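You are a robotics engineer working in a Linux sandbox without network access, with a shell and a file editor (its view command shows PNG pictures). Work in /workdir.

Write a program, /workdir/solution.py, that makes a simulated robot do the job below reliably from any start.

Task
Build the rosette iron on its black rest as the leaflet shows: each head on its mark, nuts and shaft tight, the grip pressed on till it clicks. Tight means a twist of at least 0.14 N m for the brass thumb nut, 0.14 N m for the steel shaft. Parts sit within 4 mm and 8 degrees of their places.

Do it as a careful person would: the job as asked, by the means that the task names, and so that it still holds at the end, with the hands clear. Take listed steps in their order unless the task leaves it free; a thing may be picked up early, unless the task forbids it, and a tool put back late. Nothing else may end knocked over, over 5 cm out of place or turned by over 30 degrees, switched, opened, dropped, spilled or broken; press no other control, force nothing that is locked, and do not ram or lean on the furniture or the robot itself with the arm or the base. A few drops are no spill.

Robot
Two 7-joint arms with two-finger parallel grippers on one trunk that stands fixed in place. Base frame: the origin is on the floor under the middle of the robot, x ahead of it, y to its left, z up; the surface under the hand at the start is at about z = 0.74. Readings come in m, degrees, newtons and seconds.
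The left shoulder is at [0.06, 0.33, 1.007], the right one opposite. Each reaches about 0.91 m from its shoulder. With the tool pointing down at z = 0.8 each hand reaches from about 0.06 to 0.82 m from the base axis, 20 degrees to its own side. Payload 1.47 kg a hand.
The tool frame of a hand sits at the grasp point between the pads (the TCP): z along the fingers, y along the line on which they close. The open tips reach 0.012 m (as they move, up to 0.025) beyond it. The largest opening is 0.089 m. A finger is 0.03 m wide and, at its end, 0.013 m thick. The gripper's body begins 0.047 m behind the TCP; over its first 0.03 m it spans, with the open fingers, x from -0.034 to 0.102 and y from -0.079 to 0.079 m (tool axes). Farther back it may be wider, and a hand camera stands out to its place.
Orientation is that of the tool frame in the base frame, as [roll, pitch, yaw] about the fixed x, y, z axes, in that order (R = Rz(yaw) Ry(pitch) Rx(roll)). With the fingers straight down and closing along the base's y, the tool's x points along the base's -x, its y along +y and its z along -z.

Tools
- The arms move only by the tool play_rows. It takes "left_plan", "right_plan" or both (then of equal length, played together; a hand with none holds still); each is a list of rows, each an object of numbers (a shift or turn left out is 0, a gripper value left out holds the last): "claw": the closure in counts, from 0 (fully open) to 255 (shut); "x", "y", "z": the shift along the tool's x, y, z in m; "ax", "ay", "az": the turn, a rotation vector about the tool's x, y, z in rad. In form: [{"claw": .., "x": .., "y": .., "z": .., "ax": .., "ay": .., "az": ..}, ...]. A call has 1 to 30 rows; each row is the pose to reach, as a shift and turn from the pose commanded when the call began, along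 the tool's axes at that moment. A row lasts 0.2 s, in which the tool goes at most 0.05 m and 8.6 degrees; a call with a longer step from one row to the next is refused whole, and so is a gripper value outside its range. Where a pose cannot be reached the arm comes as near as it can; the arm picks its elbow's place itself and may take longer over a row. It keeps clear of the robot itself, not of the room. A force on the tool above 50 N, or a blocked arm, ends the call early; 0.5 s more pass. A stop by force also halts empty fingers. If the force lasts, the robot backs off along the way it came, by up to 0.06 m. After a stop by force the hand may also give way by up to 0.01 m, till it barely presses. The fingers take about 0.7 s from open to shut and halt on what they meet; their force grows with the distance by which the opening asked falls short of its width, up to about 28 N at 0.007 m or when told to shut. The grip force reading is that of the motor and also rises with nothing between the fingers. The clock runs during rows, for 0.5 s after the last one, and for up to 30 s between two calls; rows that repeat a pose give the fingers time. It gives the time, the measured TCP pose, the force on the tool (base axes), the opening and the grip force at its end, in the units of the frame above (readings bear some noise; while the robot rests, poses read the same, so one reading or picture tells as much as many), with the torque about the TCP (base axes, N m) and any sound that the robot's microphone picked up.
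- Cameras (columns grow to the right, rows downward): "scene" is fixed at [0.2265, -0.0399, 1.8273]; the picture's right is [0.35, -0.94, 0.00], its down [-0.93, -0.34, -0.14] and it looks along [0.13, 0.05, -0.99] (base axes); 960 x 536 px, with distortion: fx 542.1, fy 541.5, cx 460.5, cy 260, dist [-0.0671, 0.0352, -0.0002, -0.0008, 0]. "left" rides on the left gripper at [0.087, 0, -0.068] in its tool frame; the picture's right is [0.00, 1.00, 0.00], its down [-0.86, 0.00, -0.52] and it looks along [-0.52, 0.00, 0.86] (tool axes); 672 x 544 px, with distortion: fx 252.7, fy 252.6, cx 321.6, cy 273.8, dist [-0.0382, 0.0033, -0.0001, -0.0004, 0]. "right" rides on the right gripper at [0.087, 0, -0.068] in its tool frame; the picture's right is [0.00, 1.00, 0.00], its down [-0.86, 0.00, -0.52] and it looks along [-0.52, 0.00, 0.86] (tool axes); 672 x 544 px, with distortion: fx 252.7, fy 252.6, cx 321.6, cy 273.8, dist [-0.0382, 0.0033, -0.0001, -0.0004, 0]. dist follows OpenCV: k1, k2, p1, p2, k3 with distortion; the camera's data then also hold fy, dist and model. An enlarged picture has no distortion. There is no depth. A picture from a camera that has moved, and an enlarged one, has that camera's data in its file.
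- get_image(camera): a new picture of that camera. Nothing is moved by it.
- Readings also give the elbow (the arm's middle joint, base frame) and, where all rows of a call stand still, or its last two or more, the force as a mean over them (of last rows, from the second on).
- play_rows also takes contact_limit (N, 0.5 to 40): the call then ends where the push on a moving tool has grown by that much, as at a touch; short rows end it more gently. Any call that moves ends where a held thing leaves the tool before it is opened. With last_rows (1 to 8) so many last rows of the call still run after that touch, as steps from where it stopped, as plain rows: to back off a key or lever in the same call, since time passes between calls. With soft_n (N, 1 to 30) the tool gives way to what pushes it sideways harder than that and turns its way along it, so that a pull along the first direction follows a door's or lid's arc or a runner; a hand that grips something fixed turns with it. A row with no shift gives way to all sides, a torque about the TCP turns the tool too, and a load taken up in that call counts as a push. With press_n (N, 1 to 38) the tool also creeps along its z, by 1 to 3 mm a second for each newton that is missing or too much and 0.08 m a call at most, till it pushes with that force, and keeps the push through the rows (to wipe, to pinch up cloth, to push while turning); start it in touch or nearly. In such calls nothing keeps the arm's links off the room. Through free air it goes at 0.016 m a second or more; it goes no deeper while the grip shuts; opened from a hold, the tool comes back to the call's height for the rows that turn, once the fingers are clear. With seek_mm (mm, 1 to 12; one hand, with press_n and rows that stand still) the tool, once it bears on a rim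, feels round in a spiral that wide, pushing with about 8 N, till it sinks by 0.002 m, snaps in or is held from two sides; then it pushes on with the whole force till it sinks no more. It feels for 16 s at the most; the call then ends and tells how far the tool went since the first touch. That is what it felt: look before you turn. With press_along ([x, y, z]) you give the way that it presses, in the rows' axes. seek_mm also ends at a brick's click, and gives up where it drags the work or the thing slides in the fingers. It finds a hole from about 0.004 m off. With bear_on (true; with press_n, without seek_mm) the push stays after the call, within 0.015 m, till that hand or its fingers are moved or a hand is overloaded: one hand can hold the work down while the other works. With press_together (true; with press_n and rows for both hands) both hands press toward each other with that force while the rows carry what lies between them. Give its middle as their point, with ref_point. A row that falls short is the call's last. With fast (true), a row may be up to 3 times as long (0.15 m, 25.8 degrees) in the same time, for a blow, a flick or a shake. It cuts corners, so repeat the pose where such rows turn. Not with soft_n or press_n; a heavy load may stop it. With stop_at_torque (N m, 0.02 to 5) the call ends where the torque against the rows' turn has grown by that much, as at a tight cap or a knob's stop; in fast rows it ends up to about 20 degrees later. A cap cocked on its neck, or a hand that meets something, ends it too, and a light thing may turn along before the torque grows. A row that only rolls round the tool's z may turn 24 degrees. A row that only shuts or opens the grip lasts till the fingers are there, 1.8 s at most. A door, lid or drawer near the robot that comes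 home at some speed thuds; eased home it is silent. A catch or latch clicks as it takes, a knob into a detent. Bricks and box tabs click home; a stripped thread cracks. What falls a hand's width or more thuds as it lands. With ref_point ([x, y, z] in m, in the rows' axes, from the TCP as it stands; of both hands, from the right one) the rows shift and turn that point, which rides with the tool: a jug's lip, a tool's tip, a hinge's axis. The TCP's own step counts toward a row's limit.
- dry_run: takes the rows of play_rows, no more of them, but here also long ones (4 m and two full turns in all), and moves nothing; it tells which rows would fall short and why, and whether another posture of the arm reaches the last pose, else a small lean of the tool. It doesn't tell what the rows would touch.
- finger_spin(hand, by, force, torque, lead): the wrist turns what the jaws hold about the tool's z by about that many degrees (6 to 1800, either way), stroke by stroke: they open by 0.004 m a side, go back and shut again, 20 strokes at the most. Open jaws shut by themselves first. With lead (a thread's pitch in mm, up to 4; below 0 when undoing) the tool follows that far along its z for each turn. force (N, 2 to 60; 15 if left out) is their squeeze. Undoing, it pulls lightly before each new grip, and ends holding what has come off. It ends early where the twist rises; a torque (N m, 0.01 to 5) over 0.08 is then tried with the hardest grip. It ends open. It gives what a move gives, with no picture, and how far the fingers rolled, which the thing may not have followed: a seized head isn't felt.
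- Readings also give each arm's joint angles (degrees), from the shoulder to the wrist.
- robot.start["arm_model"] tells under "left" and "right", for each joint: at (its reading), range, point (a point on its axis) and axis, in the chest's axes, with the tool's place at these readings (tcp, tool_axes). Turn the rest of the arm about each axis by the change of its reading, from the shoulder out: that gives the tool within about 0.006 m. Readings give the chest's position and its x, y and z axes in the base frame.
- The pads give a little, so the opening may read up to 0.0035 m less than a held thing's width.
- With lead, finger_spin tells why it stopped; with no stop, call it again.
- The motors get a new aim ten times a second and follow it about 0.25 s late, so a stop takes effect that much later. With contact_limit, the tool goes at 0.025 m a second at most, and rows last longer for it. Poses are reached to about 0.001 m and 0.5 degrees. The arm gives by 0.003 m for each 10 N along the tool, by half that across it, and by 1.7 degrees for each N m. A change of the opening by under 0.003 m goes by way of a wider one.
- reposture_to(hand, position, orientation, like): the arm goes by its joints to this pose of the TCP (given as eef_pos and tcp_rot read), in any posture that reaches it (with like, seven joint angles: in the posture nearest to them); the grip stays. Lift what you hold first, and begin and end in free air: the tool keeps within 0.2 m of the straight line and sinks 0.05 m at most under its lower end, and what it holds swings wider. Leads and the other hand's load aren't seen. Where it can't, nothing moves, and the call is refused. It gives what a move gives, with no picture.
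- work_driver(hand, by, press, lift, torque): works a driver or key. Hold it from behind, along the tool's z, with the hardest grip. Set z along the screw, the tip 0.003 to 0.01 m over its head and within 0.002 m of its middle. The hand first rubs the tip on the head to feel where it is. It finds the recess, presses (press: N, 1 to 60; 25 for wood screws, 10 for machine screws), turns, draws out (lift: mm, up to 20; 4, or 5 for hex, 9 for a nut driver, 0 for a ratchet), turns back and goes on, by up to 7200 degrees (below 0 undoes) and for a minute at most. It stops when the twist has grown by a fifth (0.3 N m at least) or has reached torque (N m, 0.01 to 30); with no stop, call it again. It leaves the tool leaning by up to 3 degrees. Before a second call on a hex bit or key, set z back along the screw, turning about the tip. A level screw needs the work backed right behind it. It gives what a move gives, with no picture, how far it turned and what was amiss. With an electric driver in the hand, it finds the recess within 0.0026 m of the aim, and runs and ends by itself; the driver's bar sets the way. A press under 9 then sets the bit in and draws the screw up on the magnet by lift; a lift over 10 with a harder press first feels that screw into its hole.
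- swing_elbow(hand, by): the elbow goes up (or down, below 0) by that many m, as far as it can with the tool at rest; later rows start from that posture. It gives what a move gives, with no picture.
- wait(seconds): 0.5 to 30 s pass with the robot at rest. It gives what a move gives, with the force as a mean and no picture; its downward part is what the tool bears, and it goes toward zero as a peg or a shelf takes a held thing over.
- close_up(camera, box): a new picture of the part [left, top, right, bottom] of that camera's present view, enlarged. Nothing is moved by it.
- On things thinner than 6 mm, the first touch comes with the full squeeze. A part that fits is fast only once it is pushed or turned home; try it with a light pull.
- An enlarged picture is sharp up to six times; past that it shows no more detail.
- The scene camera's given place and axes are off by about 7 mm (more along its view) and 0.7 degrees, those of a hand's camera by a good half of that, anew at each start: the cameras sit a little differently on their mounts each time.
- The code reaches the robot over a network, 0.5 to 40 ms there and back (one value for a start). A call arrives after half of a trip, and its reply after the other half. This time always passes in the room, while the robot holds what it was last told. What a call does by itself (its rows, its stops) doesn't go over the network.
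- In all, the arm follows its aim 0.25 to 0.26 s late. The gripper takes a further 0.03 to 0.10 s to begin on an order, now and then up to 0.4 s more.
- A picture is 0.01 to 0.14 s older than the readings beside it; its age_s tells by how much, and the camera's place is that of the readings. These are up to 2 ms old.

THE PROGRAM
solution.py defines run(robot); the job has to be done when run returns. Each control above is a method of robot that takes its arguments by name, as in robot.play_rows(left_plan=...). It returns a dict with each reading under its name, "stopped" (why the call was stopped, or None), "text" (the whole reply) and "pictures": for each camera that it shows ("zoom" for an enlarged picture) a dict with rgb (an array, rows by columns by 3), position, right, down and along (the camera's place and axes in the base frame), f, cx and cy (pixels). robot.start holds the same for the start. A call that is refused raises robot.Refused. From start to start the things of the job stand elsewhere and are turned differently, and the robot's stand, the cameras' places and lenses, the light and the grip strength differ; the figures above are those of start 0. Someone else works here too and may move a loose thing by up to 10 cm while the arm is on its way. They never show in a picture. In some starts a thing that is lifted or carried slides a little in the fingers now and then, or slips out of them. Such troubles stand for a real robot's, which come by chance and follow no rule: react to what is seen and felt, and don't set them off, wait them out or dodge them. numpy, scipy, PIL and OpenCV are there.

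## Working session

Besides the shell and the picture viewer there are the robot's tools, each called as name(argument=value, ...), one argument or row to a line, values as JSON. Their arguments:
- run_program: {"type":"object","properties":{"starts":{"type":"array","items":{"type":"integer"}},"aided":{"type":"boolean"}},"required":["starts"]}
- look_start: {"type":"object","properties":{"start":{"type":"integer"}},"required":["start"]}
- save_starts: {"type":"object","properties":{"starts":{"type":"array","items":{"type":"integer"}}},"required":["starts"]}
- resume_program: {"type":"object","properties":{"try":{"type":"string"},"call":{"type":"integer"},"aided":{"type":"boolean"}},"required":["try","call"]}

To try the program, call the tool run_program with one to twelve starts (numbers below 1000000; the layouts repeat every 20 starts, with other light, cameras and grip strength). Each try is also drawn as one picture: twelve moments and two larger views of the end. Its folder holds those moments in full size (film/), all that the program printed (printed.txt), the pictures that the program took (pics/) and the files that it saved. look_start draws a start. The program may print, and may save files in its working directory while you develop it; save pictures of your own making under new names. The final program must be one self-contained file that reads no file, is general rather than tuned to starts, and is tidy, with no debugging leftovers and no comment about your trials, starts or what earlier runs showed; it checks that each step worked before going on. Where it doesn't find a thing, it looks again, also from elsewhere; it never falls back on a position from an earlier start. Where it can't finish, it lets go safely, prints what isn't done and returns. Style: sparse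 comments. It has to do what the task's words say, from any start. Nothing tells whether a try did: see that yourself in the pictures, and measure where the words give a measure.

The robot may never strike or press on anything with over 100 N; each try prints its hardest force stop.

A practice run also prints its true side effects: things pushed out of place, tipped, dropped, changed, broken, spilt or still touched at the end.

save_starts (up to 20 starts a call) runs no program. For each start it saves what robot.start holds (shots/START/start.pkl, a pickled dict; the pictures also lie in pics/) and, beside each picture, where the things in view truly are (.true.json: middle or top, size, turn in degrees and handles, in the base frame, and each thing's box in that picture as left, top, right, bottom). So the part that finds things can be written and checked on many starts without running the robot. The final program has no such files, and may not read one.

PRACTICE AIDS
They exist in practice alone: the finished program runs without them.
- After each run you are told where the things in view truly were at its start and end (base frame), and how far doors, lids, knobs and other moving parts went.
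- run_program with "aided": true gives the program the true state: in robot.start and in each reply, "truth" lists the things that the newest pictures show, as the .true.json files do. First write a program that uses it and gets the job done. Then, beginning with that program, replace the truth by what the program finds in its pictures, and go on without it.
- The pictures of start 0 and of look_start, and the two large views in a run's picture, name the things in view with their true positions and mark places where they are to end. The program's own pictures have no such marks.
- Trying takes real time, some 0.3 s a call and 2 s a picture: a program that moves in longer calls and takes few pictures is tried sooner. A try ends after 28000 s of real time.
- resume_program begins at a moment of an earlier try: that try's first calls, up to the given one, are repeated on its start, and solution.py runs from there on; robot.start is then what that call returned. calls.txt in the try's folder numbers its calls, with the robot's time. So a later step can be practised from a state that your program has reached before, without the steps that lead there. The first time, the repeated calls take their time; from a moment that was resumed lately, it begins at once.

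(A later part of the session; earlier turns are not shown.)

```bash
cd /workdir; cut -c1-330 runs/012_start22/trace.txt | head -120
```

```text
[1 6]      l reposture_to 0  [ 439.9  311.  1039.9] [180.0, 0.1, 90.0] F [0.3, -0.1, -0.2] Mz -0.01 gap 0.089 q [4, -19, -1, 124, 0, 75, 93] 
[2 11]      r reposture_to 0  [ 439.8 -245.5 1040. ] [180.0, 0.0, -90.2] F [-0.5, -0.1, -0.5] Mz 0.0 gap 0.0888 q [12, -18, 1, 123, 0, 75, 102] 
[3 12]      l play_rows 3  [ 440.   310.9 1039.9] [180.0, 0.1, 89.9] F [0.3, 0.2, 0.1] Mz -0.04 gap 0.089 q [4, -19, -1, 124, 0, 75, 93] 
[4 12]   look left spot_rest f 276.2
[5 16]      l play_rows 13  [ 420.   332.1 1040.2] [179.9, -0.1, -0.1] F [0.2, 1.0, 0.8] Mz 0.0 gap 0.089 q [16, -24, -13, 128, -6, 76, 5] 
[6 19]      r play_rows 10  [452.6  -7.5 878.1] [-179.9, 0.1, -40.4] F [-0.2, 0.3, 0.3] Mz -0.01 gap 0.0888 q [26, 13, 14, 116, -4, 51, 83] 
[7 19]   look right set_camera f 475.9
[8 21]      r play_rows 7  [ 449.6 -108.9  950. ] [180.0, -0.1, -0.4] F [-0.3, -0.4, 0.4] Mz 0.01 gap 0.0888 q [17, -3, 12, 123, 1, 60, 29] 
[9 21]   look right set_camera f 817.4
[10 23]      r play_rows 7  [ 397.   -52.  1008.4] [-179.8, 0.0, 39.3] F [1.7, 0.3, -0.9] Mz -0.02 gap 0.0888 q [23, -8, 15, 118, 2, 69, -2] 
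[11 23]   look right set_camera f 541.0
[12 24]      r play_rows 5  [430.9 -24.5 908.1] [179.9, -22.1, 39.4] F [0.1, 1.0, 0.7] Mz 0.02 gap 0.0888 q [24, -5, 16, 142, 3, 21, -2] 
[13 24]   look right set_camera f 565.8
[14 27]      r play_rows 8  [353.3  10.1 948.5] [-180.0, 0.0, 79.4] F [0.0, -0.2, 0.4] Mz -0.04 gap 0.0888 q [30, -3, 19, 123, 1, 60, -31] 
[15 27]   look right set_camera f 713.6
[16 29]      r play_rows 7  [449.1  -8.6 877.9] [179.9, -0.2, 119.4] F [0.2, 0.3, -0.5] Mz -0.01 gap 0.0888 q [24, 13, 16, 117, -4, 51, -77] 
[17 29]   look right set_camera f 494.1
[17 29] CAL [-2.03  1.02 -6.11] [ 0.02  0.46 -0.09] [450.2  -9.4 748.7] yaw 0.1 tilt 0.0 rms 0.059
[18 34]      r play_rows 7  [ 405.9 -124.6 1030.4] [-180.0, 0.0, 80.0] F [-0.4, 0.7, 0.9] Mz -0.03 gap 0.0888 q [18, -15, 11, 122, 3, 73, -52] 
[19 34]   look right look_over f 496.1
[19 34]   stock nut 0.514 -0.121 3.08
[20 38]      r play_rows 8  [ 605.6 -123.1 1031.3] [-180.0, 0.1, 80.0] F [0.3, 0.7, -0.3] Mz 0.0 gap 0.0888 q [14, 22, 8, 78, -3, 80, -57] 
[21 38]   look right look_over f 498.2
[21 38]   stock nut 0.516 -0.121 1.81, guard 0.629 -0.055 1.47, grip 0.595 0.035 1.39
[22 43]      r play_rows 9  [ 604.6 -364.9 1030. ] [-180.0, 0.0, 80.0] F [0.5, -0.6, 0.3] Mz -0.02 gap 0.0888 q [-4, 13, 0, 90, 0, 77, -84] 
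[23 43]   look right look_over f 493.9
[23 43]   stock nut 0.516 -0.121 1.81, guard 0.629 -0.055 1.47, grip 0.595 0.035 1.39, cross 0.482 -0.293 2.05, shaft 0.587 -0.255 1.23, nut 0.637 -0.360 3.13, nut 0.525 -0.401 1.93
[24 48]      r play_rows 7  [ 406.5 -362.3 1029.7] [-180.0, 0.0, 80.0] F [0.2, 0.2, 0.9] Mz 0.0 gap 0.0888 q [-4, -26, -1, 131, 0, 74, -85] 
[25 48]   look right look_over f 496.7
[25 48]   stock nut 0.516 -0.121 1.81, guard 0.629 -0.055 1.47, grip 0.595 0.035 1.39, cross 0.482 -0.292 2.00, shaft 0.587 -0.255 1.23, nut 0.637 -0.360 3.13, nut 0.529 -0.401 3.07
[26 53]      r play_rows 12  [ 420.1 -487.3 1040.3] [-180.0, 0.0, 0.1] F [0.3, 0.1, 0.9] Mz -0.01 gap 0.0888 q [-22, -17, -2, 122, 0, 75, -23] 
[27 56]      l play_rows 12  [452.5  -8.3 879.6] [-179.9, -0.2, 39.2] F [0.0, -0.5, -0.2] Mz -0.04 gap 0.089 q [30, 15, 12, 113, -4, 52, 83] 
[28 56]   look left set_camera f 479.0
[29 58]      l play_rows 7  [454.   92.6 949.1] [179.9, 0.0, -0.8] F [-0.9, 0.2, 0.4] Mz -0.03 gap 0.089 q [20, -1, 10, 121, 0, 60, 30] 
[30 58]   look left set_camera f 820.9
[31 60]      l play_rows 7  [ 397.9   37.1 1009. ] [180.0, 0.1, -40.9] F [-0.1, -0.1, 0.5] Mz -0.02 gap 0.089 q [26, -6, 14, 116, 2, 70, -1] 
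[32 60]   look left set_camera f 541.5
[33 62]      l play_rows 5  [430.3   9.3 906.5] [-180.0, -21.8, -40.8] F [-0.3, 0.7, 0.7] Mz -0.03 gap 0.089 q [26, -4, 15, 140, 2, 22, -1] 
[34 62]   look left set_camera f 561.5
[35 64]      l play_rows 8  [351.8 -24.  948.2] [-180.0, -0.4, -80.9] F [0.0, -1.0, 0.2] Mz 0.01 gap 0.089 q [31, -1, 19, 122, 1, 59, -31] 
[36 64]   look left set_camera f 726.6
[37 66]      l play_rows 7  [450.5  -7.1 877.1] [-180.0, 0.1, -120.7] F [0.7, -0.7, 0.4] Mz 0.02 gap 0.089 q [25, 15, 16, 114, -6, 52, -76] 
[38 66]   look left set_camera f 486.7
[38 66] CAL [-1.81  0.3   5.21] [-0.09 -0.03 -0.02] [449.8  -9.2 748.1] yaw 0.0 tilt 0.0 rms 0.09
[39 71]      l play_rows 7  [ 405.2  110.3 1030.1] [-179.9, -0.1, -79.9] F [-0.6, 0.0, -0.1] Mz -0.01 gap 0.089 q [19, -14, 12, 121, 3, 73, -50] 
[40 71]   look left look_over f 493.9
[40 71]   stock nut 0.516 -0.121 1.81, guard 0.629 -0.055 1.47, grip 0.595 0.035 1.39, cross 0.482 -0.292 2.00, shaft 0.587 -0.255 1.23, nut 0.637 -0.360 3.13, nut 0.529 -0.401 3.07, wheel 0.472 0.195 1.56, nut 0.453 0.115 3.31
[41 76]      l play_rows 8  [ 607.3  109.  1030.5] [-179.9, 0.0, -80.0] F [0.6, 0.1, 0.0] Mz -0.03 gap 0.089 q [18, 23, 5, 76, -2, 81, -57] 
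[42 76]   look left look_over f 495.7
[42 76]   stock nut 0.516 -0.121 1.81, guard 0.629 -0.055 1.47, grip 0.594 0.036 1.43, cross 0.482 -0.292 2.00, shaft 0.587 -0.255 1.23, nut 0.637 -0.360 3.13, nut 0.529 -0.401 3.07, wheel 0.472 0.195 1.56, nut 0.457 0.115 3.28, star 0.623 0.123 1.43
[43 81]      l play_rows 8  [ 606.4  349.4 1031.4] [-179.9, 0.0, -80.0] F [-0.2, -0.3, 0.9] Mz -0.05 gap 0.089 q [0, 13, -3, 90, 1, 77, -82] 
[44 81]   look left look_over f 495.5
[44 81]   stock nut 0.516 -0.121 1.81, guard 0.629 -0.055 1.47, grip 0.594 0.036 1.43, cross 0.482 -0.292 2.00, shaft 0.587 -0.255 1.23, nut 0.637 -0.360 3.13, nut 0.529 -0.401 3.07, wheel 0.472 0.195 1.56, nut 0.457 0.115 3.28, star 0.623 0.123 1.43, flower 0.626 0.229 1.63, heart 0.475 0.345 1.34
[45 86]      l play_rows 7  [ 406.8  350.3 1033.4] [-179.9, 0.0, -80.0] F [-0.1, 0.7, 0.3] Mz -0.02 gap 0.089 q [0, -26, -3, 131, -1, 75, -82] 
[46 86]   look left look_over f 497.2
[46 86]   stock nut 0.516 -0.121 1.81, guard 0.629 -0.055 1.47, grip 0.594 0.036 1.43, cross 0.482 -0.292 2.00, shaft 0.587 -0.255 1.23, nut 0.637 -0.360 3.13, nut 0.529 -0.401 3.07, wheel 0.472 0.195 1.56, nut 0.457 0.115 3.28, star 0.623 0.123 1.43, flower 0.626 0.229 1.63, heart 0.475 0.345 1.52
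[46 86] STEP the flower head
[47 90]      l play_rows 8  [622.1 268.3 977.8] [179.9, 0.0, -83.2] F [0.5, -0.7, -0.1] Mz -0.01 gap 0.089 q [5, 18, 2, 92, -1, 70, -76] 
[48 90]   look left look_over f 502.5
[48 90]   stock nut 0.516 -0.121 1.81, guard 0.629 -0.055 1.47, grip 0.594 0.036 1.43, cross 0.482 -0.292 2.00, shaft 0.587 -0.255 1.23, nut 0.637 -0.360 3.13, nut 0.529 -0.401 3.07, wheel 0.472 0.195 1.56, nut 0.457 0.115 3.28, star 0.623 0.123 1.43, flower 0.626 0.229 1.65, heart 0.475 0.345 1.52
[49 94]      l play_rows 6  [625.9 229.  840.9] [180.0, -0.1, -83.1] F [-0.2, -0.7, 0.5] Mz 0.0 gap 0.0355 q [7, 28, 3, 101, -2, 51, -72] 
[50 94]   look left pick f 1009.8
[50 94]   measure flower [626.2 229.4 739.3] yaw 36.8 tilt 0.0 score 0.51 ERR [ 0.2  0.4 -0.7] tyaw 0.2 ttilt 0
[51 96]      l play_rows 2  [625.7 229.2 840. ] [180.0, -0.1, -83.0] F [0.2, 0.3, -0.1] Mz -0.01 gap 0.0355 q [7, 28, 3, 101, -2, 51, -72] 
[52 100]      l play_rows 14 {'contact_limit': 4} [627.1 229.1 783.3] [180.0, -0.1, -83.0] F [-0.5, 0.3, 0.3] Mz -0.01 gap 0.0355 q [7, 34, 3, 102, -2, 44, -71] 
[53 101]      l play_rows 1  [627.  229.2 783.1] [180.0, -0.1, -83.0] F [-0.9, 0.1, -0.5] Mz 0.04 gap 0.0119 q [7, 34, 3, 102, -2, 44, -71] 
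[54 104]      l play_rows 14  [490.   30.1 816. ] [179.9, 0.1, -59.8] F [-0.7, 1.0, 0.2] Mz 0.0 gap 0.0119 q [29, 22, 6, 115, -4, 43, -22] 
[55 104]   look left present f 666.7
[55 104]   prior [-0.3  0.  43.8] yaw -119.8 tilt 179.9
[55 104]   hold flower [ 0.1  0.5 44. ] yaw -119.6 tilt 179.8 score 0.51 ERR [ 0.1  0.6 -1.2] tyaw 0.2 ttilt 0
[55 104]   insert at [489.8  30.8 748.1] yaw 60.0 tilt 0.0
[56 106]      l play_rows 2  [490.7  31.8 798.4] [179.9, 0.1, -59.8] F [-0.1, 0.3, -0.9] Mz 0.01 gap 0.0119 q [29, 24, 6, 116, -4, 41, -22] 
[57 107]      l play_rows 5 {'contact_limit': 3} [490.1  31.5 792.2] [179.9, 0.0, -59.8] F [-0.7, -0.6, -0.1] Mz 0.0 gap 0.0119 q [29, 24, 6, 116, -4, 40, -22] stopped in row 5 (left hand): TOUCH got
[57 107]   inserted off [0.2 0.3 0.1] yaw -0.2 tilt 0.2
[58 108]      l play_rows 1  [490.1  31.6 792.2] [179.9, 0.0, -59.8] F [-0.2, 0.2, -0.3] Mz -0.02 gap 0.0248 q [29, 24, 6, 116, -4, 40, -22] 
[59 110]      l play_rows 5  [490.1  30.8 863.6] [179.9, 0.0, -59.8] F [0.7, 0.3, -0.1] Mz -0.01 gap 0.0248 q [28, 17, 7, 113, -3, 50, -23] 
[60 110]   look left seat_head f 1251.3
[60 110] DONE the flower head cpu 34
[60 110] STEP the wheel head
[61 113]      l play_rows 9  [436.1 216.7 981.1] [180.0, 0.2, -31.5] F [0.5, 0.8, -0.7] Mz 0.0 gap 0.0248 q [18, -15, -1, 130, 0, 65, -14] 
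[62 113]   look left look_over f 493.9
[62 113]   stock nut 0.516 -0.121 1.81, guard 0.629 -0.055 1.47, grip 0.594 0.036 1.43, cross 0.482 -0.292 2.00, shaft 0.587 -0.255 1.23, nut 0.637 -0.360 3.13, nut 0.529 -0.401 3.07, wheel 0.472 0.196 1.80, nut 0.455 0.118 3.20, star 0.623 0.123 1.43, heart 0.475 0.345 1.44
[63 117]      l play_rows 6  [471.4 196.7 844.4] [-179.9, -0.1, -31.6] F [0.0, 0.9, -0.4] Mz 0.01 gap 0.0356 q [18, 4, 0, 135, 0, 41, -14] 
[64 117]   look left pick f 1026.3
[64 117]   measure wheel [471.7 196.3 743.8] yaw 43.4 tilt 0.0 score 0.65 ERR [-0.3  0.3 -1.2] tyaw -0.4 ttilt 0
[65 120]      l play_rows 2  [471.2 196.9 843.5] [-179.9, -0.1, -31.6] F [0.1, 0.1, 0.3] Mz -0.05 gap 0.0356 q [18, 4, 0, 135, 0, 41, -14] 
[66 123]      l play_rows 14 {'contact_limit': 4} [472.3 195.5 787.9] [-179.9, -0.1, -31.6] F [-0.2, -0.9, -0.5] Mz 0.01 gap 0.0356 q [18, 12, 0, 136, 0, 32, -13] 
[67 124]      l play_rows 1  [472.2 195.5 788.7] [-179.9, -0.1, -31.6] F [-1.0, 1.1, 0.6] Mz -0.04 gap 0.0116 q [18, 11, 0, 136, 0, 32, -13] 
[68 127]      l play_rows 14  [492. -50. 818.] [179.9, -0.4, -30.1] F [0.3, -0.5, -1.0] Mz 0.01 gap 0.0116 q [35, 30, 7, 102, -5, 48, 14] 
[69 127]   look left present f 678.2
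[69 127]   prior [-1.   0.  44.9] yaw -75.0 tilt 179.9
[69 127]   hold wheel [-0.3  0.6 44.7] yaw -74.8 tilt 179.8 score 0.49 ERR [-0.4  1.  -1. ] tyaw 0.3 ttilt 0
[69 127]   insert at [489.9 -49.2 748.1] yaw 45.0 tilt 0.0
[70 128]      l play_rows 2  [492.5 -50.1 799.6] [-180.0, 0.3, -29.5] F [0.0, 0.5, 0.0] Mz -0.02 gap 0.0116 q [35, 32, 7, 102, -5, 47, 15] 
[71 130]      l play_rows 5 {'contact_limit': 3} [490.9 -49.5 792.9] [-180.0, 0.3, -29.5] F [0.2, -1.0, 0.5] Mz -0.01 gap 0.0116 q [35, 33, 7, 102, -5, 46, 15] stopped in row 5 (left hand): TOUCH got
[71 130]   inserted off [-0.2 -0.6  0.2] yaw 0.2 tilt 0.1
[72 131]      l play_rows 1  [490.8 -49.4 792.8] [-180.0, 0.3, -29.6] F [-0.2, 0.3, -0.7] Mz 0.01 gap 0.0235 q [35, 33, 7, 102, -5, 46, 15] 
[73 133]      l play_rows 5  [491.  -48.7 863.8] [-180.0, 0.2, -29.6] F [-0.1, -0.3, -0.1] Mz 0.0 gap 0.0235 q [34, 26, 8, 100, -4, 55, 14] 
[74 133]   look left seat_head f 1250.4
[74 133] DONE the wheel head cpu 40
[74 133] STEP the star head
[75 136]      l play_rows 10  [587.1 109.6 978.9] [-180.0, 0.1, 23.3] F [0.3, -0.8, -0.4] Mz 0.0 gap 0.0235 q [26, 20, -4, 90, 2, 71, 45] 
[76 136]   look left look_over f 499.2
[76 136]   stock nut 0.516 -0.121 1.81, guard 0.630 -0.054 1.71, grip 0.595 0.035 1.56, cross 0.482 -0.292 2.00, shaft 0.587 -0.255 1.23, nut 0.637 -0.360 3.13, nut 0.529 -0.401 3.07, nut 0.455 0.118 3.20, star 0.624 0.125 1.63, heart 0.475 0.345 1.44
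[77 141]      l play_rows 6  [623.8 125.4 841.7] [179.7, 0.2, 23.3] F [0.6, 0.2, 0.5] Mz 0.03 gap 0.0355 q [23, 32, -4, 94, 3, 54, 41] 
[78 141]   look left pick f 1074.5
[78 141]   measure star [623.7 124.6 739.4] yaw 53.4 tilt 0.0 score 0.62 ERR [-0.3  3.6 -0.6] tyaw -0.4 ttilt 0
[79 143]      l play_rows 3  [623.8 124.9 839.3] [179.7, 0.2, 38.4] F [-0.2, 0.6, -0.2] Mz 0.02 gap 0.0355 q [25, 33, -7, 94, 5, 54, 55] 
[80 146]      l play_rows 14 {'contact_limit': 4} [623.4 124.5 783.6] [179.7, 0.2, 38.3] F [0.5, -0.5, -1.2] Mz -0.01 gap 0.0355 q [25, 38, -6, 96, 6, 47, 55] 
[81 147]      l play_rows 1  [622.8 124.2 783.5] [-179.9, 0.0, 38.3] F [0.7, -0.8, -0.2] Mz 0.0 gap 0.0121 q [26, 38, -6, 95, 5, 47, 55] 
[82 151]      l play_rows 14  [408.   29.2 818.7] [-179.8, 0.2, -15.0] F [0.7, -0.8, 0.4] Mz -0.06 gap 0.0121 q [35, 12, 6, 130, -2, 39, 27] 
[83 151]   look left present f 667.0
[83 151]   prior [ 1.   0.  44.1] yaw -15.1 tilt 180.0
[83 151]   hold star [ 0.8  0.5 44. ] yaw -14.5 tilt 179.7 score 0.45 ERR [ 1.8  1.6 -0.4] tyaw 0.6 ttilt 0
[83 151]   insert at [409.8  30.8 748.1] yaw 0.0 tilt 0.0
[84 152]      l play_rows 2  [408.   30.3 798.8] [-180.0, -0.2, -14.5] F [0.8, -0.4, 0.1] Mz 0.03 gap 0.0121 q [35, 14, 6, 131, -3, 35, 28] 
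[85 154]      l play_rows 5 {'contact_limit': 3} [408.7  31.5 792.3] [-180.0, -0.2, -14.5] F [0.0, -0.3, 0.6] Mz -0.03 gap 0.0121 q [35, 15, 6, 131, -3, 34, 28] stopped in row 5 (left hand): TOUCH got
[85 154]   inserted off [-0.3  0.   0.2] yaw -0.0 tilt 0.2
[86 154]      l play_rows 1  [408.7  31.5 792.2] [-180.0, -0.2, -14.5] F [-0.1, -0.3, 0.0] Mz 0.04 gap 0.0242 q [35, 15, 6, 131, -3, 34, 28] 
[87 156]      l play_rows 5  [408.7  32.5 864.3] [-180.0, -0.2, -14.5] F [0.6, -0.4, 0.6] Mz -0.03 gap 0.0242 q [34, 6, 7, 128, -1, 46, 27] 
```

View /workdir/runs/012_start22/film.png

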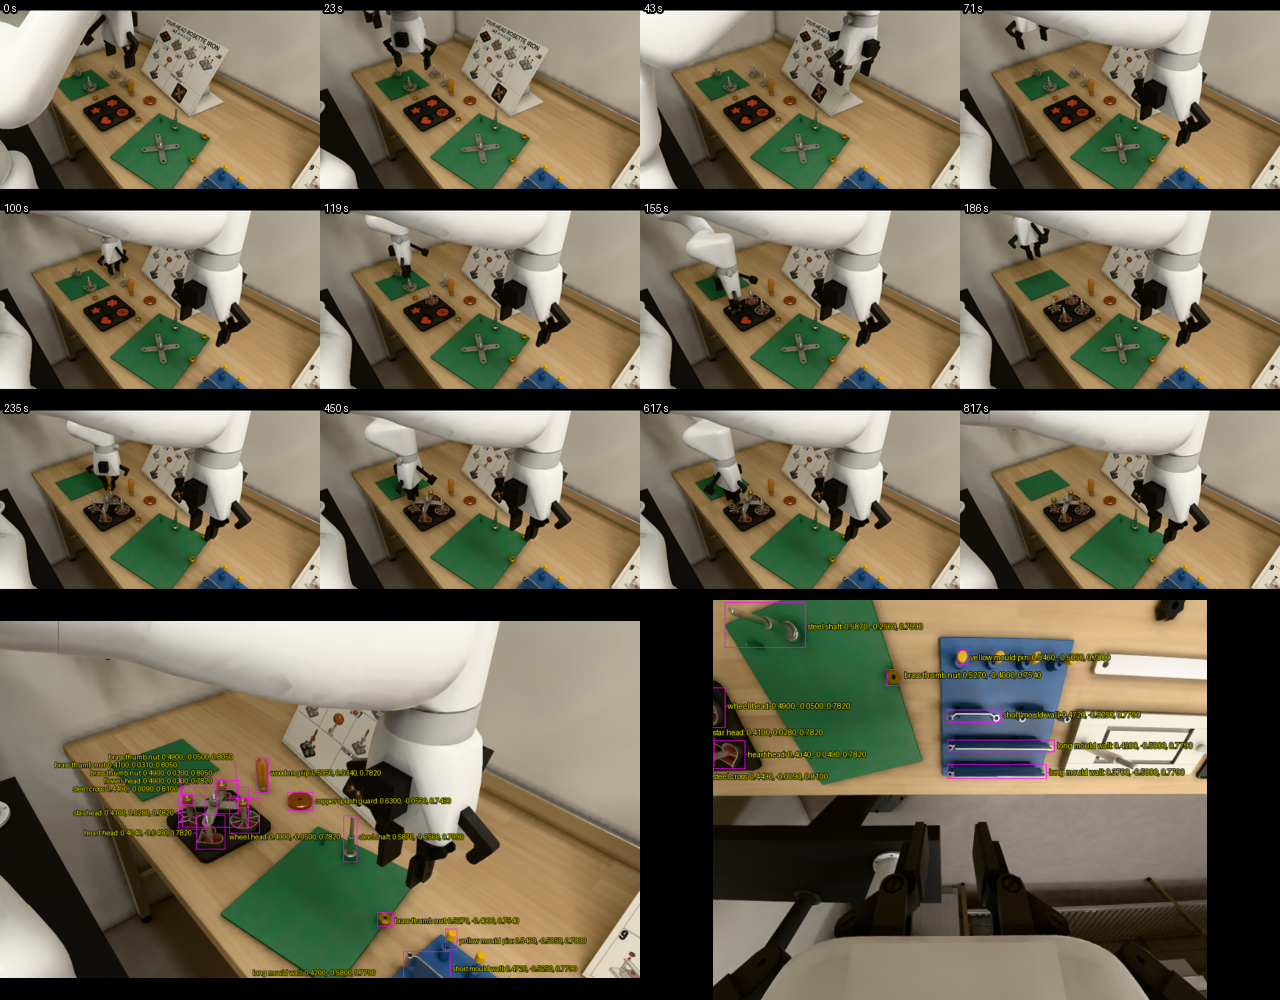

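```bash
cd /workdir; cut -c1-300 runs/012_start22/trace.txt | tail -n +121 | grep -v stock | sed 's/play_rows//' | head -150
```

```text
[88 156]   look left seat_head f 1270.4
[88 156] DONE the star head cpu 45
[88 156] STEP the heart head
[89 159]      l  11  [437.7 331.9 981.4] [179.9, -0.2, 22.1] F [0.8, 0.1, 0.0] Mz -0.01 gap 0.0242 q [12, -19, -11, 133, -4, 65, 25] 
[90 159]   look left look_over f 502.6
[91 164]      l  6  [475.6 346.3 843.4] [-179.9, 0.2, 22.0] F [0.3, -0.3, -0.6] Mz 0.01 gap 0.0357 q [12, 1, -14, 138, 0, 41, 20] 
[92 164]   look left pick f 1025.6
[92 164]   measure heart [475.5 345.3 744.5] yaw -157.9 tilt 0.0 score 0.64 ERR [-4.5 -1.7 -0.5] tyaw -0.1 ttilt 0
[93 166]      l  2  [475.7 346.2 843.5] [-179.9, 0.2, 22.0] F [0.0, 0.4, -0.3] Mz 0.01 gap 0.0357 q [12, 1, -14, 138, 0, 41, 20] 
[94 169]      l  14 {'contact_limit': 4} [475.4 344.9 789.2] [-179.9, 0.2, 22.0] F [0.8, -0.7, -0.4] Mz 0.04 gap 0.0357 q [11, 9, -13, 140, 4, 32, 17] 
[95 170]      l  1  [475.4 344.9 789.1] [-179.9, 0.2, 22.0] F [-0.2, 0.0, 0.8] Mz 0.01 gap 0.012 q [11, 9, -13, 140, 4, 32, 17] 
[96 174]      l  16  [440.9 139.8 891.3] [179.9, 0.0, -82.9] F [-0.3, 0.5, -1.5] Mz -0.04 gap 0.012 q [28, -3, -1, 133, 0, 50, -56] 
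[97 178]      l  16  [409.5 -50.1 818.5] [-179.9, 0.0, 179.9] F [0.4, -0.3, -0.3] Mz 0.0 gap 0.012 q [40, 20, 8, 117, -4, 43, -130] 
[98 178]   look left present f 672.4
[98 178]   prior [ 0.4  0.  44.6] yaw 179.9 tilt 179.8
[98 178]   hold heart [ 0.1  0.6 44.6] yaw 179.9 tilt 179.9 score 0.50 ERR [ 4.4  0.6 -1.2] tyaw 0.0 ttilt 0
[98 178]   insert at [409.9 -49.2 748.1] yaw 0.0 tilt 0.0
[99 179]      l  2  [409.3 -49.8 799.7] [-179.9, 0.0, 179.9] F [0.3, 0.2, -0.5] Mz -0.01 gap 0.012 q [40, 22, 8, 118, -5, 40, -129] 
[100 180]      l  5 {'contact_limit': 3} [409.9 -49.9 792.9] [-179.9, 0.0, 179.9] F [-1.4, -0.4, -0.2] Mz 0.0 gap 0.012 q [39, 23, 8, 118, -5, 39, -129] stopped in row 5 (left hand): TOUCH got
[100 180]   inserted off [-0.1 -0.2  0.2] yaw -0.0 tilt 0.2
[101 181]      l  1  [409.9 -49.8 792.8] [-179.9, 0.0, 179.9] F [-1.9, 0.0, 0.5] Mz 0.02 gap 0.0249 q [39, 23, 8, 118, -5, 39, -129] 
[102 183]      l  5  [410.5 -49.9 863.2] [-179.9, 0.0, 179.9] F [0.4, -0.4, -0.4] Mz -0.02 gap 0.0249 q [38, 16, 10, 115, -4, 49, -130] 
[103 183]   look left seat_head f 1241.9
[103 183] DONE the heart head cpu 49
[103 183] STEP the cross
[104 186]      l  13  [415.3 158.8 964. ] [179.9, 0.1, -81.6] F [0.3, 0.6, 0.6] Mz 0.01 gap 0.0249 q [26, -14, 0, 132, 0, 62, -56] 
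[105 189]      l  12  [ 419.9  331.6 1039.3] [179.9, 0.0, -0.1] F [-0.1, -0.2, 0.0] Mz 0.01 gap 0.0249 q [6, -23, -5, 128, -2, 76, 2] 
[106 193]      r  15  [ 490.4 -330.8  965. ] [-179.7, 0.0, 103.3] F [-0.4, 0.2, 0.9] Mz 0.01 gap 0.0888 q [-1, -7, 1, 125, 0, 62, -104] 
[107 193]   look right look_over f 497.4
[108 196]      r  7  [ 483.4 -291.7  814.1] [-179.1, 0.2, 103.2] F [0.5, 0.0, 0.1] Mz 0.0 gap 0.0397 q [1, 7, 4, 137, -1, 37, -97] 
[109 196]   look right pick f 706.2
[109 196]   measure cross [ 482.6 -292.6  748.4] yaw 13.2 tilt 0.0 score 0.65 ERR [-0.4  0.4  0.4] tyaw -0.2 ttilt 0
[110 198]      r  2  [ 482.5 -292.5  814.3] [179.9, 0.1, 103.2] F [-0.3, -0.2, 0.2] Mz -0.02 gap 0.0397 q [1, 6, 4, 138, -1, 36, -97] 
[111 200]      r  9 {'contact_limit': 4} [ 482.2 -292.1  778.7] [179.9, 0.1, 103.2] F [0.4, -0.6, -0.4] Mz 0.0 gap 0.0397 q [1, 12, 4, 139, -2, 30, -97] 
[112 201]      r  1  [ 482.1 -292.1  778.7] [179.9, 0.1, 103.2] F [-0.4, 0.1, 0.3] Mz 0.03 gap 0.02 q [1, 12, 4, 139, -2, 30, -97] 
[113 205]      r  14  [449.   -7.4 869.2] [-180.0, 0.0, 90.4] F [-0.3, 0.1, -1.9] Mz -0.01 gap 0.02 q [21, 14, 20, 117, -6, 50, -46] 
[114 205]   look right present f 538.8
[114 205]   prior [-0.5  0.  30.3] yaw 90.0 tilt 179.9
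[114 205]   hold cross [-1.7  0.3 30.7] yaw 89.8 tilt 179.7 score 0.51 ERR [ 0.4  0.4 -0.8] tyaw -0.6 ttilt 0
[114 205]   locate flower [490.4  31.5 748.3] yaw 60.1 tilt 0.1 score 0.63 ERR [ 0.4  0.6 -0.7] tyaw -0.1 ttilt 0
[114 205]   locate wheel [490.9 -49.  748.2] yaw 45.1 tilt 0.1 score 0.24 ERR [ 0.8  0.  -0.8] tyaw -0.1 ttilt 0
[114 205]   locate star [409.8  31.1 748.2] yaw 0.3 tilt 0.1 score 0.64 ERR [ 1.8  1.1 -0.8] tyaw -0.3 ttilt 0
[114 205]   locate heart [409.5 -49.1 748.1] yaw 0.0 tilt 0.0 score 0.14 ERR [ 4.5  0.9 -0.9] tyaw -0.0 ttilt 0
[114 205]   insert at [450.1  -8.9 794.2] yaw 0.1 tilt 0.0
[115 207]      r  3  [448.6  -8.3 847.6] [180.0, 0.0, 89.9] F [-0.1, 0.1, -1.3] Mz -0.02 gap 0.02 q [21, 16, 19, 119, -7, 46, -45] 
[116 210]      r  13 {'contact_limit': 3} [449.1  -6.9 825.9] [180.0, 0.0, 90.0] F [0.3, -0.2, -2.3] Mz 0.01 gap 0.02 q [22, 19, 19, 119, -9, 43, -44] stopped in row 13 (right hand): TOUCH got
[116 210]   inserted off [-0.7  0.3  1.1] yaw 0.0 tilt 0.3
[117 211]      r  1  [449.3  -6.8 826.2] [180.0, 0.0, 89.9] F [-0.8, 0.0, 0.4] Mz 0.02 gap 0.0326 q [22, 19, 19, 119, -9, 44, -44] 
[118 212]      r  4  [448.6  -6.3 874.7] [180.0, 0.0, 89.9] F [0.3, 1.6, 0.0] Mz 0.0 gap 0.0326 q [21, 14, 20, 117, -6, 50, -46] 
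[119 212]   look right lay_cross f 835.5
[119 212]   locate cross [449.7  -8.  794.4] yaw 0.5 tilt 0.0 score 0.56 ERR [ 0.7  0.  -0.6] tyaw -0.5 ttilt 0
[119 212] DONE the cross cpu 53
[119 212] STEP the nut on the flower head
[120 216]      r  15  [ 421.5 -487.4 1042. ] [179.9, 0.1, 0.1] F [0.4, -0.1, 0.2] Mz 0.03 gap 0.0326 q [-13, -17, -9, 122, -3, 75, -21] 
[121 220]      l  12  [443.4  77.6 952.8] [-179.8, 0.0, 75.0] F [0.1, 0.3, -0.2] Mz 0.0 gap 0.0249 q [9, -1, 24, 120, 1, 61, 108] 
[122 220]   look left look_over f 493.8
[123 223]      l  7  [452.4 118.2 814.2] [-179.0, 1.1, 75.2] F [-0.8, -0.3, -0.6] Mz 0.0 gap 0.0357 q [8, 11, 20, 132, -4, 38, 106] 
[124 223]   look left pick f 1503.4
[124 223]   measure nut [453.8 116.7 738.3] yaw 0.4 tilt 0.0 score 0.42 ERR [-0.2  0.7 -1.7] tyaw -0.0 ttilt 0
[125 225]      l  2  [452.9 116.6 814.5] [179.9, 0.1, 75.3] F [0.3, -0.5, 0.3] Mz 0.04 gap 0.0357 q [8, 10, 20, 133, -6, 37, 108] 
[126 228]      l  12 {'contact_limit': 4} [454.  115.8 766.4] [-180.0, 0.1, 75.3] F [-0.1, 0.8, 0.4] Mz 0.0 gap 0.0357 q [10, 18, 18, 133, -10, 30, 111] 
[127 229]      l  1  [454.  115.8 766.3] [-180.0, 0.1, 75.3] F [-0.5, 0.3, -0.9] Mz 0.0 gap 0.0203 q [10, 18, 18, 133, -10, 30, 111] 
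[128 231]      l  8  [490.2  31.8 876.2] [179.7, 0.1, 59.7] F [-0.8, 0.2, -0.7] Mz 0.01 gap 0.0203 q [13, 17, 23, 113, -8, 52, 100] 
[129 231]   look left present f 844.5
[129 231]   prior [ 0.9  0.  28. ] yaw 74.9 tilt 179.9
[129 231]   hold nut [-0.9  0.6 28.2] yaw 74.9 tilt 178.6 score 0.41 ERR [-1.3 -1.4 -2. ] tyaw 0.0 ttilt 0
[129 231]   locate flower [489.9  32.3 748.3] yaw 60.2 tilt 0.1 score 0.50 ERR [-0.1  1.3 -0.7] tyaw -0.2 ttilt 0
[129 231]   insert at [489.9  32.3 798.3] yaw -30.0 tilt 0.0
[130 233]      l  3  [491.   33.8 845.6] [179.9, 1.7, 44.7] F [0.3, 0.0, -0.4] Mz 0.03 gap 0.0203 q [11, 20, 24, 114, -9, 48, 85] 
[131 234]      l  11 {'contact_limit': 3} [490.5  33.3 841.1] [179.8, 1.7, 44.8] F [0.1, 0.4, 0.8] Mz -0.02 gap 0.0203 q [11, 21, 24, 114, -9, 47, 85] stopped in row 5 (left hand): TOUCH got
[132 235]      l  2  [490.2  33.5 845.6] [179.8, 1.7, 44.8] F [-0.1, 0.2, -0.5] Mz 0.0 gap 0.0203 q [11, 20, 24, 114, -9, 48, 85] 
[133 237]      l  11 {'contact_limit': 3} [490.3  33.4 841.7] [179.8, 1.7, 44.8] F [0.3, 0.5, 1.1] Mz 0.03 gap 0.0203 q [11, 21, 24, 114, -9, 47, 85] stopped in row 5 (left hand): TOUCH got
[134 238]      l  2  [491.1  34.9 845.1] [179.8, 1.7, 44.8] F [-0.6, 0.1, -0.5] Mz -0.01 gap 0.0203 q [11, 20, 24, 114, -9, 48, 85] 
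[135 239]      l  11 {'contact_limit': 3} [491.3  34.6 841.7] [179.8, 1.7, 44.8] F [0.1, 0.5, 0.7] Mz -0.02 gap 0.0203 q [11, 21, 24, 114, -9, 47, 85] stopped in row 4 (left hand): TOUCH got
[136 244]      l  3 {'press_n': 8, 'seek_mm': 4} [488.6  30.5 831.3] [179.4, 1.0, 44.7] F [0.9, 0.7, 1.5] Mz 0.05 gap 0.0203 q [13, 21, 23, 115, -10, 45, 86] the left tool went since the first touch: [-0.0032, -0.0036, -0.0102] | stopped in row 3 (left hand): it sank and bears again, or is 
[136 244]   inserted off [ 0.2 -3.8  4.8] yaw -0.2 tilt 0.6
[137 245]      l  1  [488.5  30.5 831.2] [179.5, 1.0, 44.7] F [-0.3, 0.3, 0.1] Mz -0.04 gap 0.0289 q [13, 21, 23, 115, -10, 45, 86] 
[138 246]      l  3  [489.5  32.6 830. ] [-180.0, 0.0, 44.7] F [-0.3, 0.0, -0.2] Mz 0.02 gap 0.0289 q [13, 22, 23, 115, -11, 46, 87] 
[139 307]      l finger_spin 0 {'by': 1800, 'lead': 1.0, 'torque': 0.2} [489.7  30.3 828.2] [-179.9, 0.5, 133.9] F [-0.7, 0.2, -0.5] Mz 0.01 gap 0.0315 q [-14, 32, 54, 114, -33, 51, -169] fingers rolled: 1170.0 | strokes: 7
[140 375]      l finger_spin 0 {'by': 1800, 'lead': 1.0, 'torque': 0.2} [489.6  31.9 826.8] [-179.7, -0.2, 133.4] F [0.3, 0.4, -0.2] Mz 0.0 gap 0.0315 q [-10, 30, 49, 113, -30, 50, -172] fingers rolled: 1080.0 | strokes: 7
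[141 426]      l finger_spin 0 {'by': 1800, 'lead': 1.0, 'torque': 0.2} [489.3  32.4 826.5] [179.1, 0.3, -62.8] F [-0.3, -0.8, 1.2] Mz -0.01 gap 0.0322 q [16, 22, 20, 114, -10, 46, -22] fingers rolled: 545.0 | strokes: 6 | stopped: the twist at the wrist rose to the torque asked for
[142 428]      l  4  [490.3  32.7 860.7] [179.1, 0.3, -62.8] F [0.0, 0.3, -0.4] Mz 0.02 gap 0.0322 q [15, 19, 21, 113, -8, 51, -23] 
[143 428]   look left screw_nut f 1210.4
[143 428]   locate flower [489.9  32.3 748.3] yaw 60.2 tilt 0.1 score 0.02 ERR [-0.1  2.3 -0.7] tyaw -20.2 ttilt 0
[143 428] DONE the nut on the flower head cpu 57
[143 428] STEP the nut on the star head
[144 430]      l  7  [516.1 -79.2 952.3] [179.8, -0.1, -89.7] F [0.4, -0.3, -0.2] Mz 0.03 gap 0.0322 q [23, 31, 26, 80, -14, 72, -40] 
[145 430]   look left look_over f 498.2
[146 434]      l  7  [ 514.5 -118.8  814.3] [-180.0, -1.6, -89.7] F [0.4, -0.1, 0.5] Mz -0.03 gap 0.0362 q [27, 44, 23, 83, -18, 56, -35] 
[147 434]   look left pick f 1505.0
[147 434]   measure nut [ 515.  -121.6  739. ] yaw 0.5 tilt 0.0 score 0.35 ERR [ 0.   0.4 -1. ] tyaw -0.0 ttilt 0
[148 438]      l  2  [ 515.1 -120.5  813.4] [-179.7, 0.0, -89.7] F [0.4, -0.3, 0.0] Mz -0.01 gap 0.0362 q [28, 45, 22, 81, -19, 58, -34] 
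[149 441]      l  13 {'contact_limit': 4} [ 514.6 -122.9  765.2] [-179.7, 0.0, -89.7] F [0.3, -0.5, 0.5] Mz 0.0 gap 0.0362 q [30, 49, 21, 82, -20, 53, -34] 
[150 442]      l  1  [ 514.4 -122.9  765.4] [-179.8, 0.0, -89.2] F [-0.8, 0.4, 1.0] Mz -0.03 gap 0.0212 q [30, 49, 21, 82, -20, 53, -33] 
[151 445]      l  10  [411.4  28.5 874.8] [-179.8, 0.0, -74.8] F [-0.1, -0.5, -0.4] Mz -0.03 gap 0.021 q [16, 6, 26, 127, -4, 48, -31] 
[152 445]   look left present f 844.5
[152 445]   prior [-1.3  0.  26.4] yaw -89.7 tilt 180.0
[152 445]   hold nut [-2.7  0.5 26.8] yaw -89.8 tilt 178.7 score 0.32 ERR [-0.5  1.9 -2.2] tyaw -0.0 ttilt 0
[152 445]   locate star [409.2  31.8 748.2] yaw -0.5 tilt 0.1 score 0.31 ERR [ 2.2  1.8 -0.8] tyaw -0.5 ttilt 0
[152 445]   insert at [409.2  31.8 798.2] yaw 30.0 tilt 0.0
[153 447]      l  3  [411.   28.2 843.5] [179.5, 1.2, -59.8] F [0.0, 0.3, 0.1] Mz 0.0 gap 0.021 q [17, 10, 24, 127, -6, 45, -15] 
[154 448]      l  11 {'contact_limit': 3} [411.3  28.4 840. ] [179.5, 1.3, -59.9] F [0.5, -0.2, -0.3] Mz 0.0 gap 0.021 q [17, 11, 24, 127, -6, 45, -15] stopped in row 4 (left hand): TOUCH got
[155 449]      l  2  [411.7  29.5 844. ] [179.5, 1.2, -59.9] F [0.2, -0.1, 0.0] Mz 0.0 gap 0.021 q [17, 10, 24, 127, -6, 45, -15] 
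[156 450]      l  11 {'contact_limit': 3} [411.5  29.1 839.7] [179.5, 1.3, -59.9] F [-0.5, -0.5, 0.0] Mz -0.02 gap 0.021 q [17, 11, 24, 127, -6, 44, -15] stopped in row 4 (left hand): TOUCH got
[157 451]      l  2  [411.4  29.3 844.1] [179.5, 1.2, -59.9] F [0.4, -0.1, 0.2] Mz 0.0 gap 0.021 q [17, 10, 24, 127, -6, 45, -15] 
[158 452]      l  11 {'contact_limit': 3} [411.6  29.5 839.8] [179.5, 1.3, -59.9] F [-0.2, 0.7, -0.1] Mz 0.02 gap 0.021 q [17, 11, 24, 127, -6, 44, -15] stopped in row 4 (left hand): TOUCH got
[159 455]      l  3 {'press_n': 8, 'seek_mm': 4} [410.8  29.6 830.2] [179.7, 1.0, -59.9] F [-1.1, 1.3, -0.3] Mz -0.02 gap 0.0206 q [17, 12, 24, 128, -7, 42, -14] the left tool went since the first touch: [-0.0009, 0.0004, -0.0092] | stopped in row 3 (left hand): it sank and bears again, or 
[159 455]   inserted off [-0.4  0.5  5.2] yaw -0.1 tilt 0.3
[160 456]      l  1  [410.9  29.6 830.2] [179.7, 1.0, -59.9] F [0.7, 0.0, -0.1] Mz -0.02 gap 0.0289 q [17, 12, 24, 128, -7, 42, -14] 
[161 457]      l  3  [409.6  31.9 830.1] [-180.0, 0.1, -59.9] F [0.8, 0.1, 0.3] Mz 0.01 gap 0.0289 q [17, 11, 24, 129, -7, 41, -15] 
[162 517]      l finger_spin 0 {'by': 1800, 'lead': 1.0, 'torque': 0.2} [408.4  30.8 828.1] [179.1, 0.1, 119.3] F [0.3, -0.4, 0.0] Mz 0.02 gap 0.0316 q [-25, 25, 67, 128, -34, 46, -175] fingers rolled: 1080.0 | strokes: 7
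[163 585]      l finger_spin 0 {'by': 1800, 'lead': 1.0, 'torque': 0.2} [408.7  31.7 825.8] [179.3, 0.7, 118.1] F [-0.3, 0.6, -0.1] Mz 0.01 gap 0.0316 q [-26, 26, 69, 129, -36, 46, -175] fingers rolled: 1080.0 | strokes: 7
[164 617]      l finger_spin 0 {'by': 1800, 'lead': 1.0, 'torque': 0.2} [408.9  31.6 825. ] [-179.6, 0.9, -164.1] F [-0.1, 0.2, 1.4] Mz 0.01 gap 0.0311 q [-8, 15, 49, 130, -18, 40, -110] fingers rolled: 302.0 | strokes: 4 | stopped: the twist at the wrist rose to the torque asked for
[165 619]      l  4  [407.7  31.5 859.1] [-179.6, 0.9, -164.1] F [0.0, 0.5, 0.4] Mz 0.04 gap 0.0311 q [-10, 10, 52, 129, -12, 45, -115] 
[166 619]   look left screw_nut f 1278.4
[166 619]   locate star [409.2  31.8 748.2] yaw -0.5 tilt 0.1 score 0.05 ERR [-0.8  2.8 -0.8] tyaw -25.5 ttilt 0
[166 619] DONE the nut on the star head cpu 64
[166 619] STEP the nut on the wheel head
[167 622]      l  12  [414.3 189.9 960.6] [-179.5, -0.4, -78.0] F [0.7, 0.0, -0.1] Mz -0.01 gap 0.0311 q [-24, -23, 41, 135, 17, 63, -71] 
[168 625]      l  12  [ 418.6  332.7 1039.5] [-180.0, -0.3, 0.4] F [0.1, -0.1, -0.4] Mz 0.01 gap 0.0311 q [-46, -31, 36, 127, 18, 78, -17] 
[169 629]      r  12  [ 631.5 -318.7  949.3] [179.9, -0.2, -74.1] F [0.2, -0.4, -0.3] Mz 0.0 gap 0.0326 q [-1, 20, 2, 94, -1, 66, 76] 
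[170 629]   look right look_over f 493.9
[171 632]      r  6  [ 639.2 -356.   814.2] [-180.0, 2.0, -74.4] F [0.3, 0.3, 0.1] Mz 0.0 gap 0.0363 q [-4, 32, 1, 100, 2, 49, 70] 
[172 632]   look right pick f 1511.3
[172 632]   measure nut [ 636.9 -358.3  749.1] yaw 0.7 tilt 0.0 score 0.39 ERR [ 0.9 -0.3  1.1] tyaw 0.0 ttilt 0
[173 634]      r  2  [ 637.2 -357.8  814.2] [-180.0, 0.2, -73.9] F [0.5, 0.3, -0.6] Mz 0.01 gap 0.0363 q [-3, 31, 0, 101, 0, 48, 71] 
[174 637]      r  10 {'contact_limit': 4} [ 637.  -357.8  775.8] [-180.0, 0.2, -73.9] F [-0.7, 0.1, -0.5] Mz 0.01 gap 0.0363 q [-3, 35, 0, 102, 0, 44, 71] 
[175 638]      r  1  [ 637.1 -357.8  775.8] [-180.0, 0.2, -74.4] F [-1.0, 0.3, -0.2] Mz 0.0 gap 0.0206 q [-3, 35, 0, 102, 0, 44, 72] 
[176 642]      r  16  [491.1 -46.4 875.7] [-180.0, 0.3, -0.2] F [0.5, -0.4, -0.6] Mz 0.0 gap 0.0206 q [15, 16, 20, 114, -6, 52, 38] 
[177 642]   look right present f 828.4
[177 642]   prior [ 0.5  0.  26.7] yaw -75.1 tilt 179.8
[177 642]   hold nut [ 0.2  0.2 26.7] yaw -75.2 tilt 179.7 score 0.20 ERR [0.8 0.1 1.2] tyaw -0.0 ttilt 0
[177 642]   locate wheel [489.3 -49.8 748.5] yaw 43.4 tilt 0.1 score 0.57 ERR [ 0.3  0.2 -0.5] tyaw -0.4 ttilt 0
[177 642]   insert at [489.3 -49.8 798.5] yaw 75.0 tilt 0.0
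[178 644]      r  3  [489.7 -49.  845.4] [179.7, -0.2, -0.2] F [-1.1, -0.6, 0.3] Mz 0.0 gap 0.0206 q [15, 18, 19, 116, -8, 47, 39] 
[179 646]      r  11 {'contact_limit': 3} [489.7 -49.4 832.6] [179.8, -0.1, -0.2] F [0.3, -0.8, 1.1] Mz -0.01 gap 0.0206 q [16, 19, 18, 117, -9, 45, 40] stopped in row 8 (right hand): TOUCH got
[179 646]   inserted off [ 0.3 -0.6  7.3] yaw -0.0 tilt 0.1
[180 647]      r  1  [489.7 -49.4 832.6] [179.8, -0.1, -0.2] F [0.4, -0.1, 0.1] Mz -0.01 gap 0.0288 q [16, 19, 18, 117, -9, 45, 40] 
[181 648]      r  3  [489.7 -49.4 832.7] [179.8, -0.1, -0.2] F [-0.3, -0.3, -0.3] Mz 0.01 gap 0.0288 q [16, 19, 18, 117, -9, 45, 40] 
[182 708]      r finger_spin 0 {'by': 1800, 'lead': 1.0, 'torque': 0.2} [490.  -50.3 830.5] [179.4, 0.5, -130.9] F [-0.3, -0.8, 1.1] Mz 0.01 gap 0.0316 q [40, 18, -7, 118, 4, 44, 161] fingers rolled: 1030.0 | strokes: 7
[183 775]      r finger_spin 0 {'by': 1800, 'lead': 1.0, 'torque': 0.2} [490.8 -50.6 829.3] [-179.6, 0.7, -130.9] F [0.1, 0.5, -0.3] Mz 0.02 gap 0.0316 q [42, 18, -10, 118, 4, 43, 161] fingers rolled: 1080.0 | strokes: 7
[184 806]      r finger_spin 0 {'by': 1800, 'lead': 1.0, 'torque': 0.2} [490.6 -51.1 829.4] [-179.6, -0.1, -50.2] F [0.2, -0.3, 0.5] Mz 0.01 gap 0.0316 q [31, 18, 2, 118, -1, 44, 84] fingers rolled: 132.0 | strokes: 4 | stopped: the twist at the wrist rose to the torque asked for
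[185 808]      r  4  [490.  -51.1 860.4] [-179.6, 0.0, -50.2] F [-0.9, -0.3, 0.2] Mz -0.02 gap 0.0316 q [31, 15, 2, 116, -1, 48, 84] 
[186 808]   look right screw_nut f 1231.5
[186 808]   locate wheel [489.7 -49.4 748.8] yaw 44.4 tilt 0.1 score 0.35 ERR [-0.3  0.6 -0.2] tyaw -15.4 ttilt 0
[186 808] DONE the nut on the wheel head cpu 70
[186 808] STEP the nut on the heart head
[186 808] TROUBLE the right hand has no room or reach there
[186 808] TROUBLE the right hand has no room or reach there
[186 808] TROUBLE the right hand has no room or reach there
```

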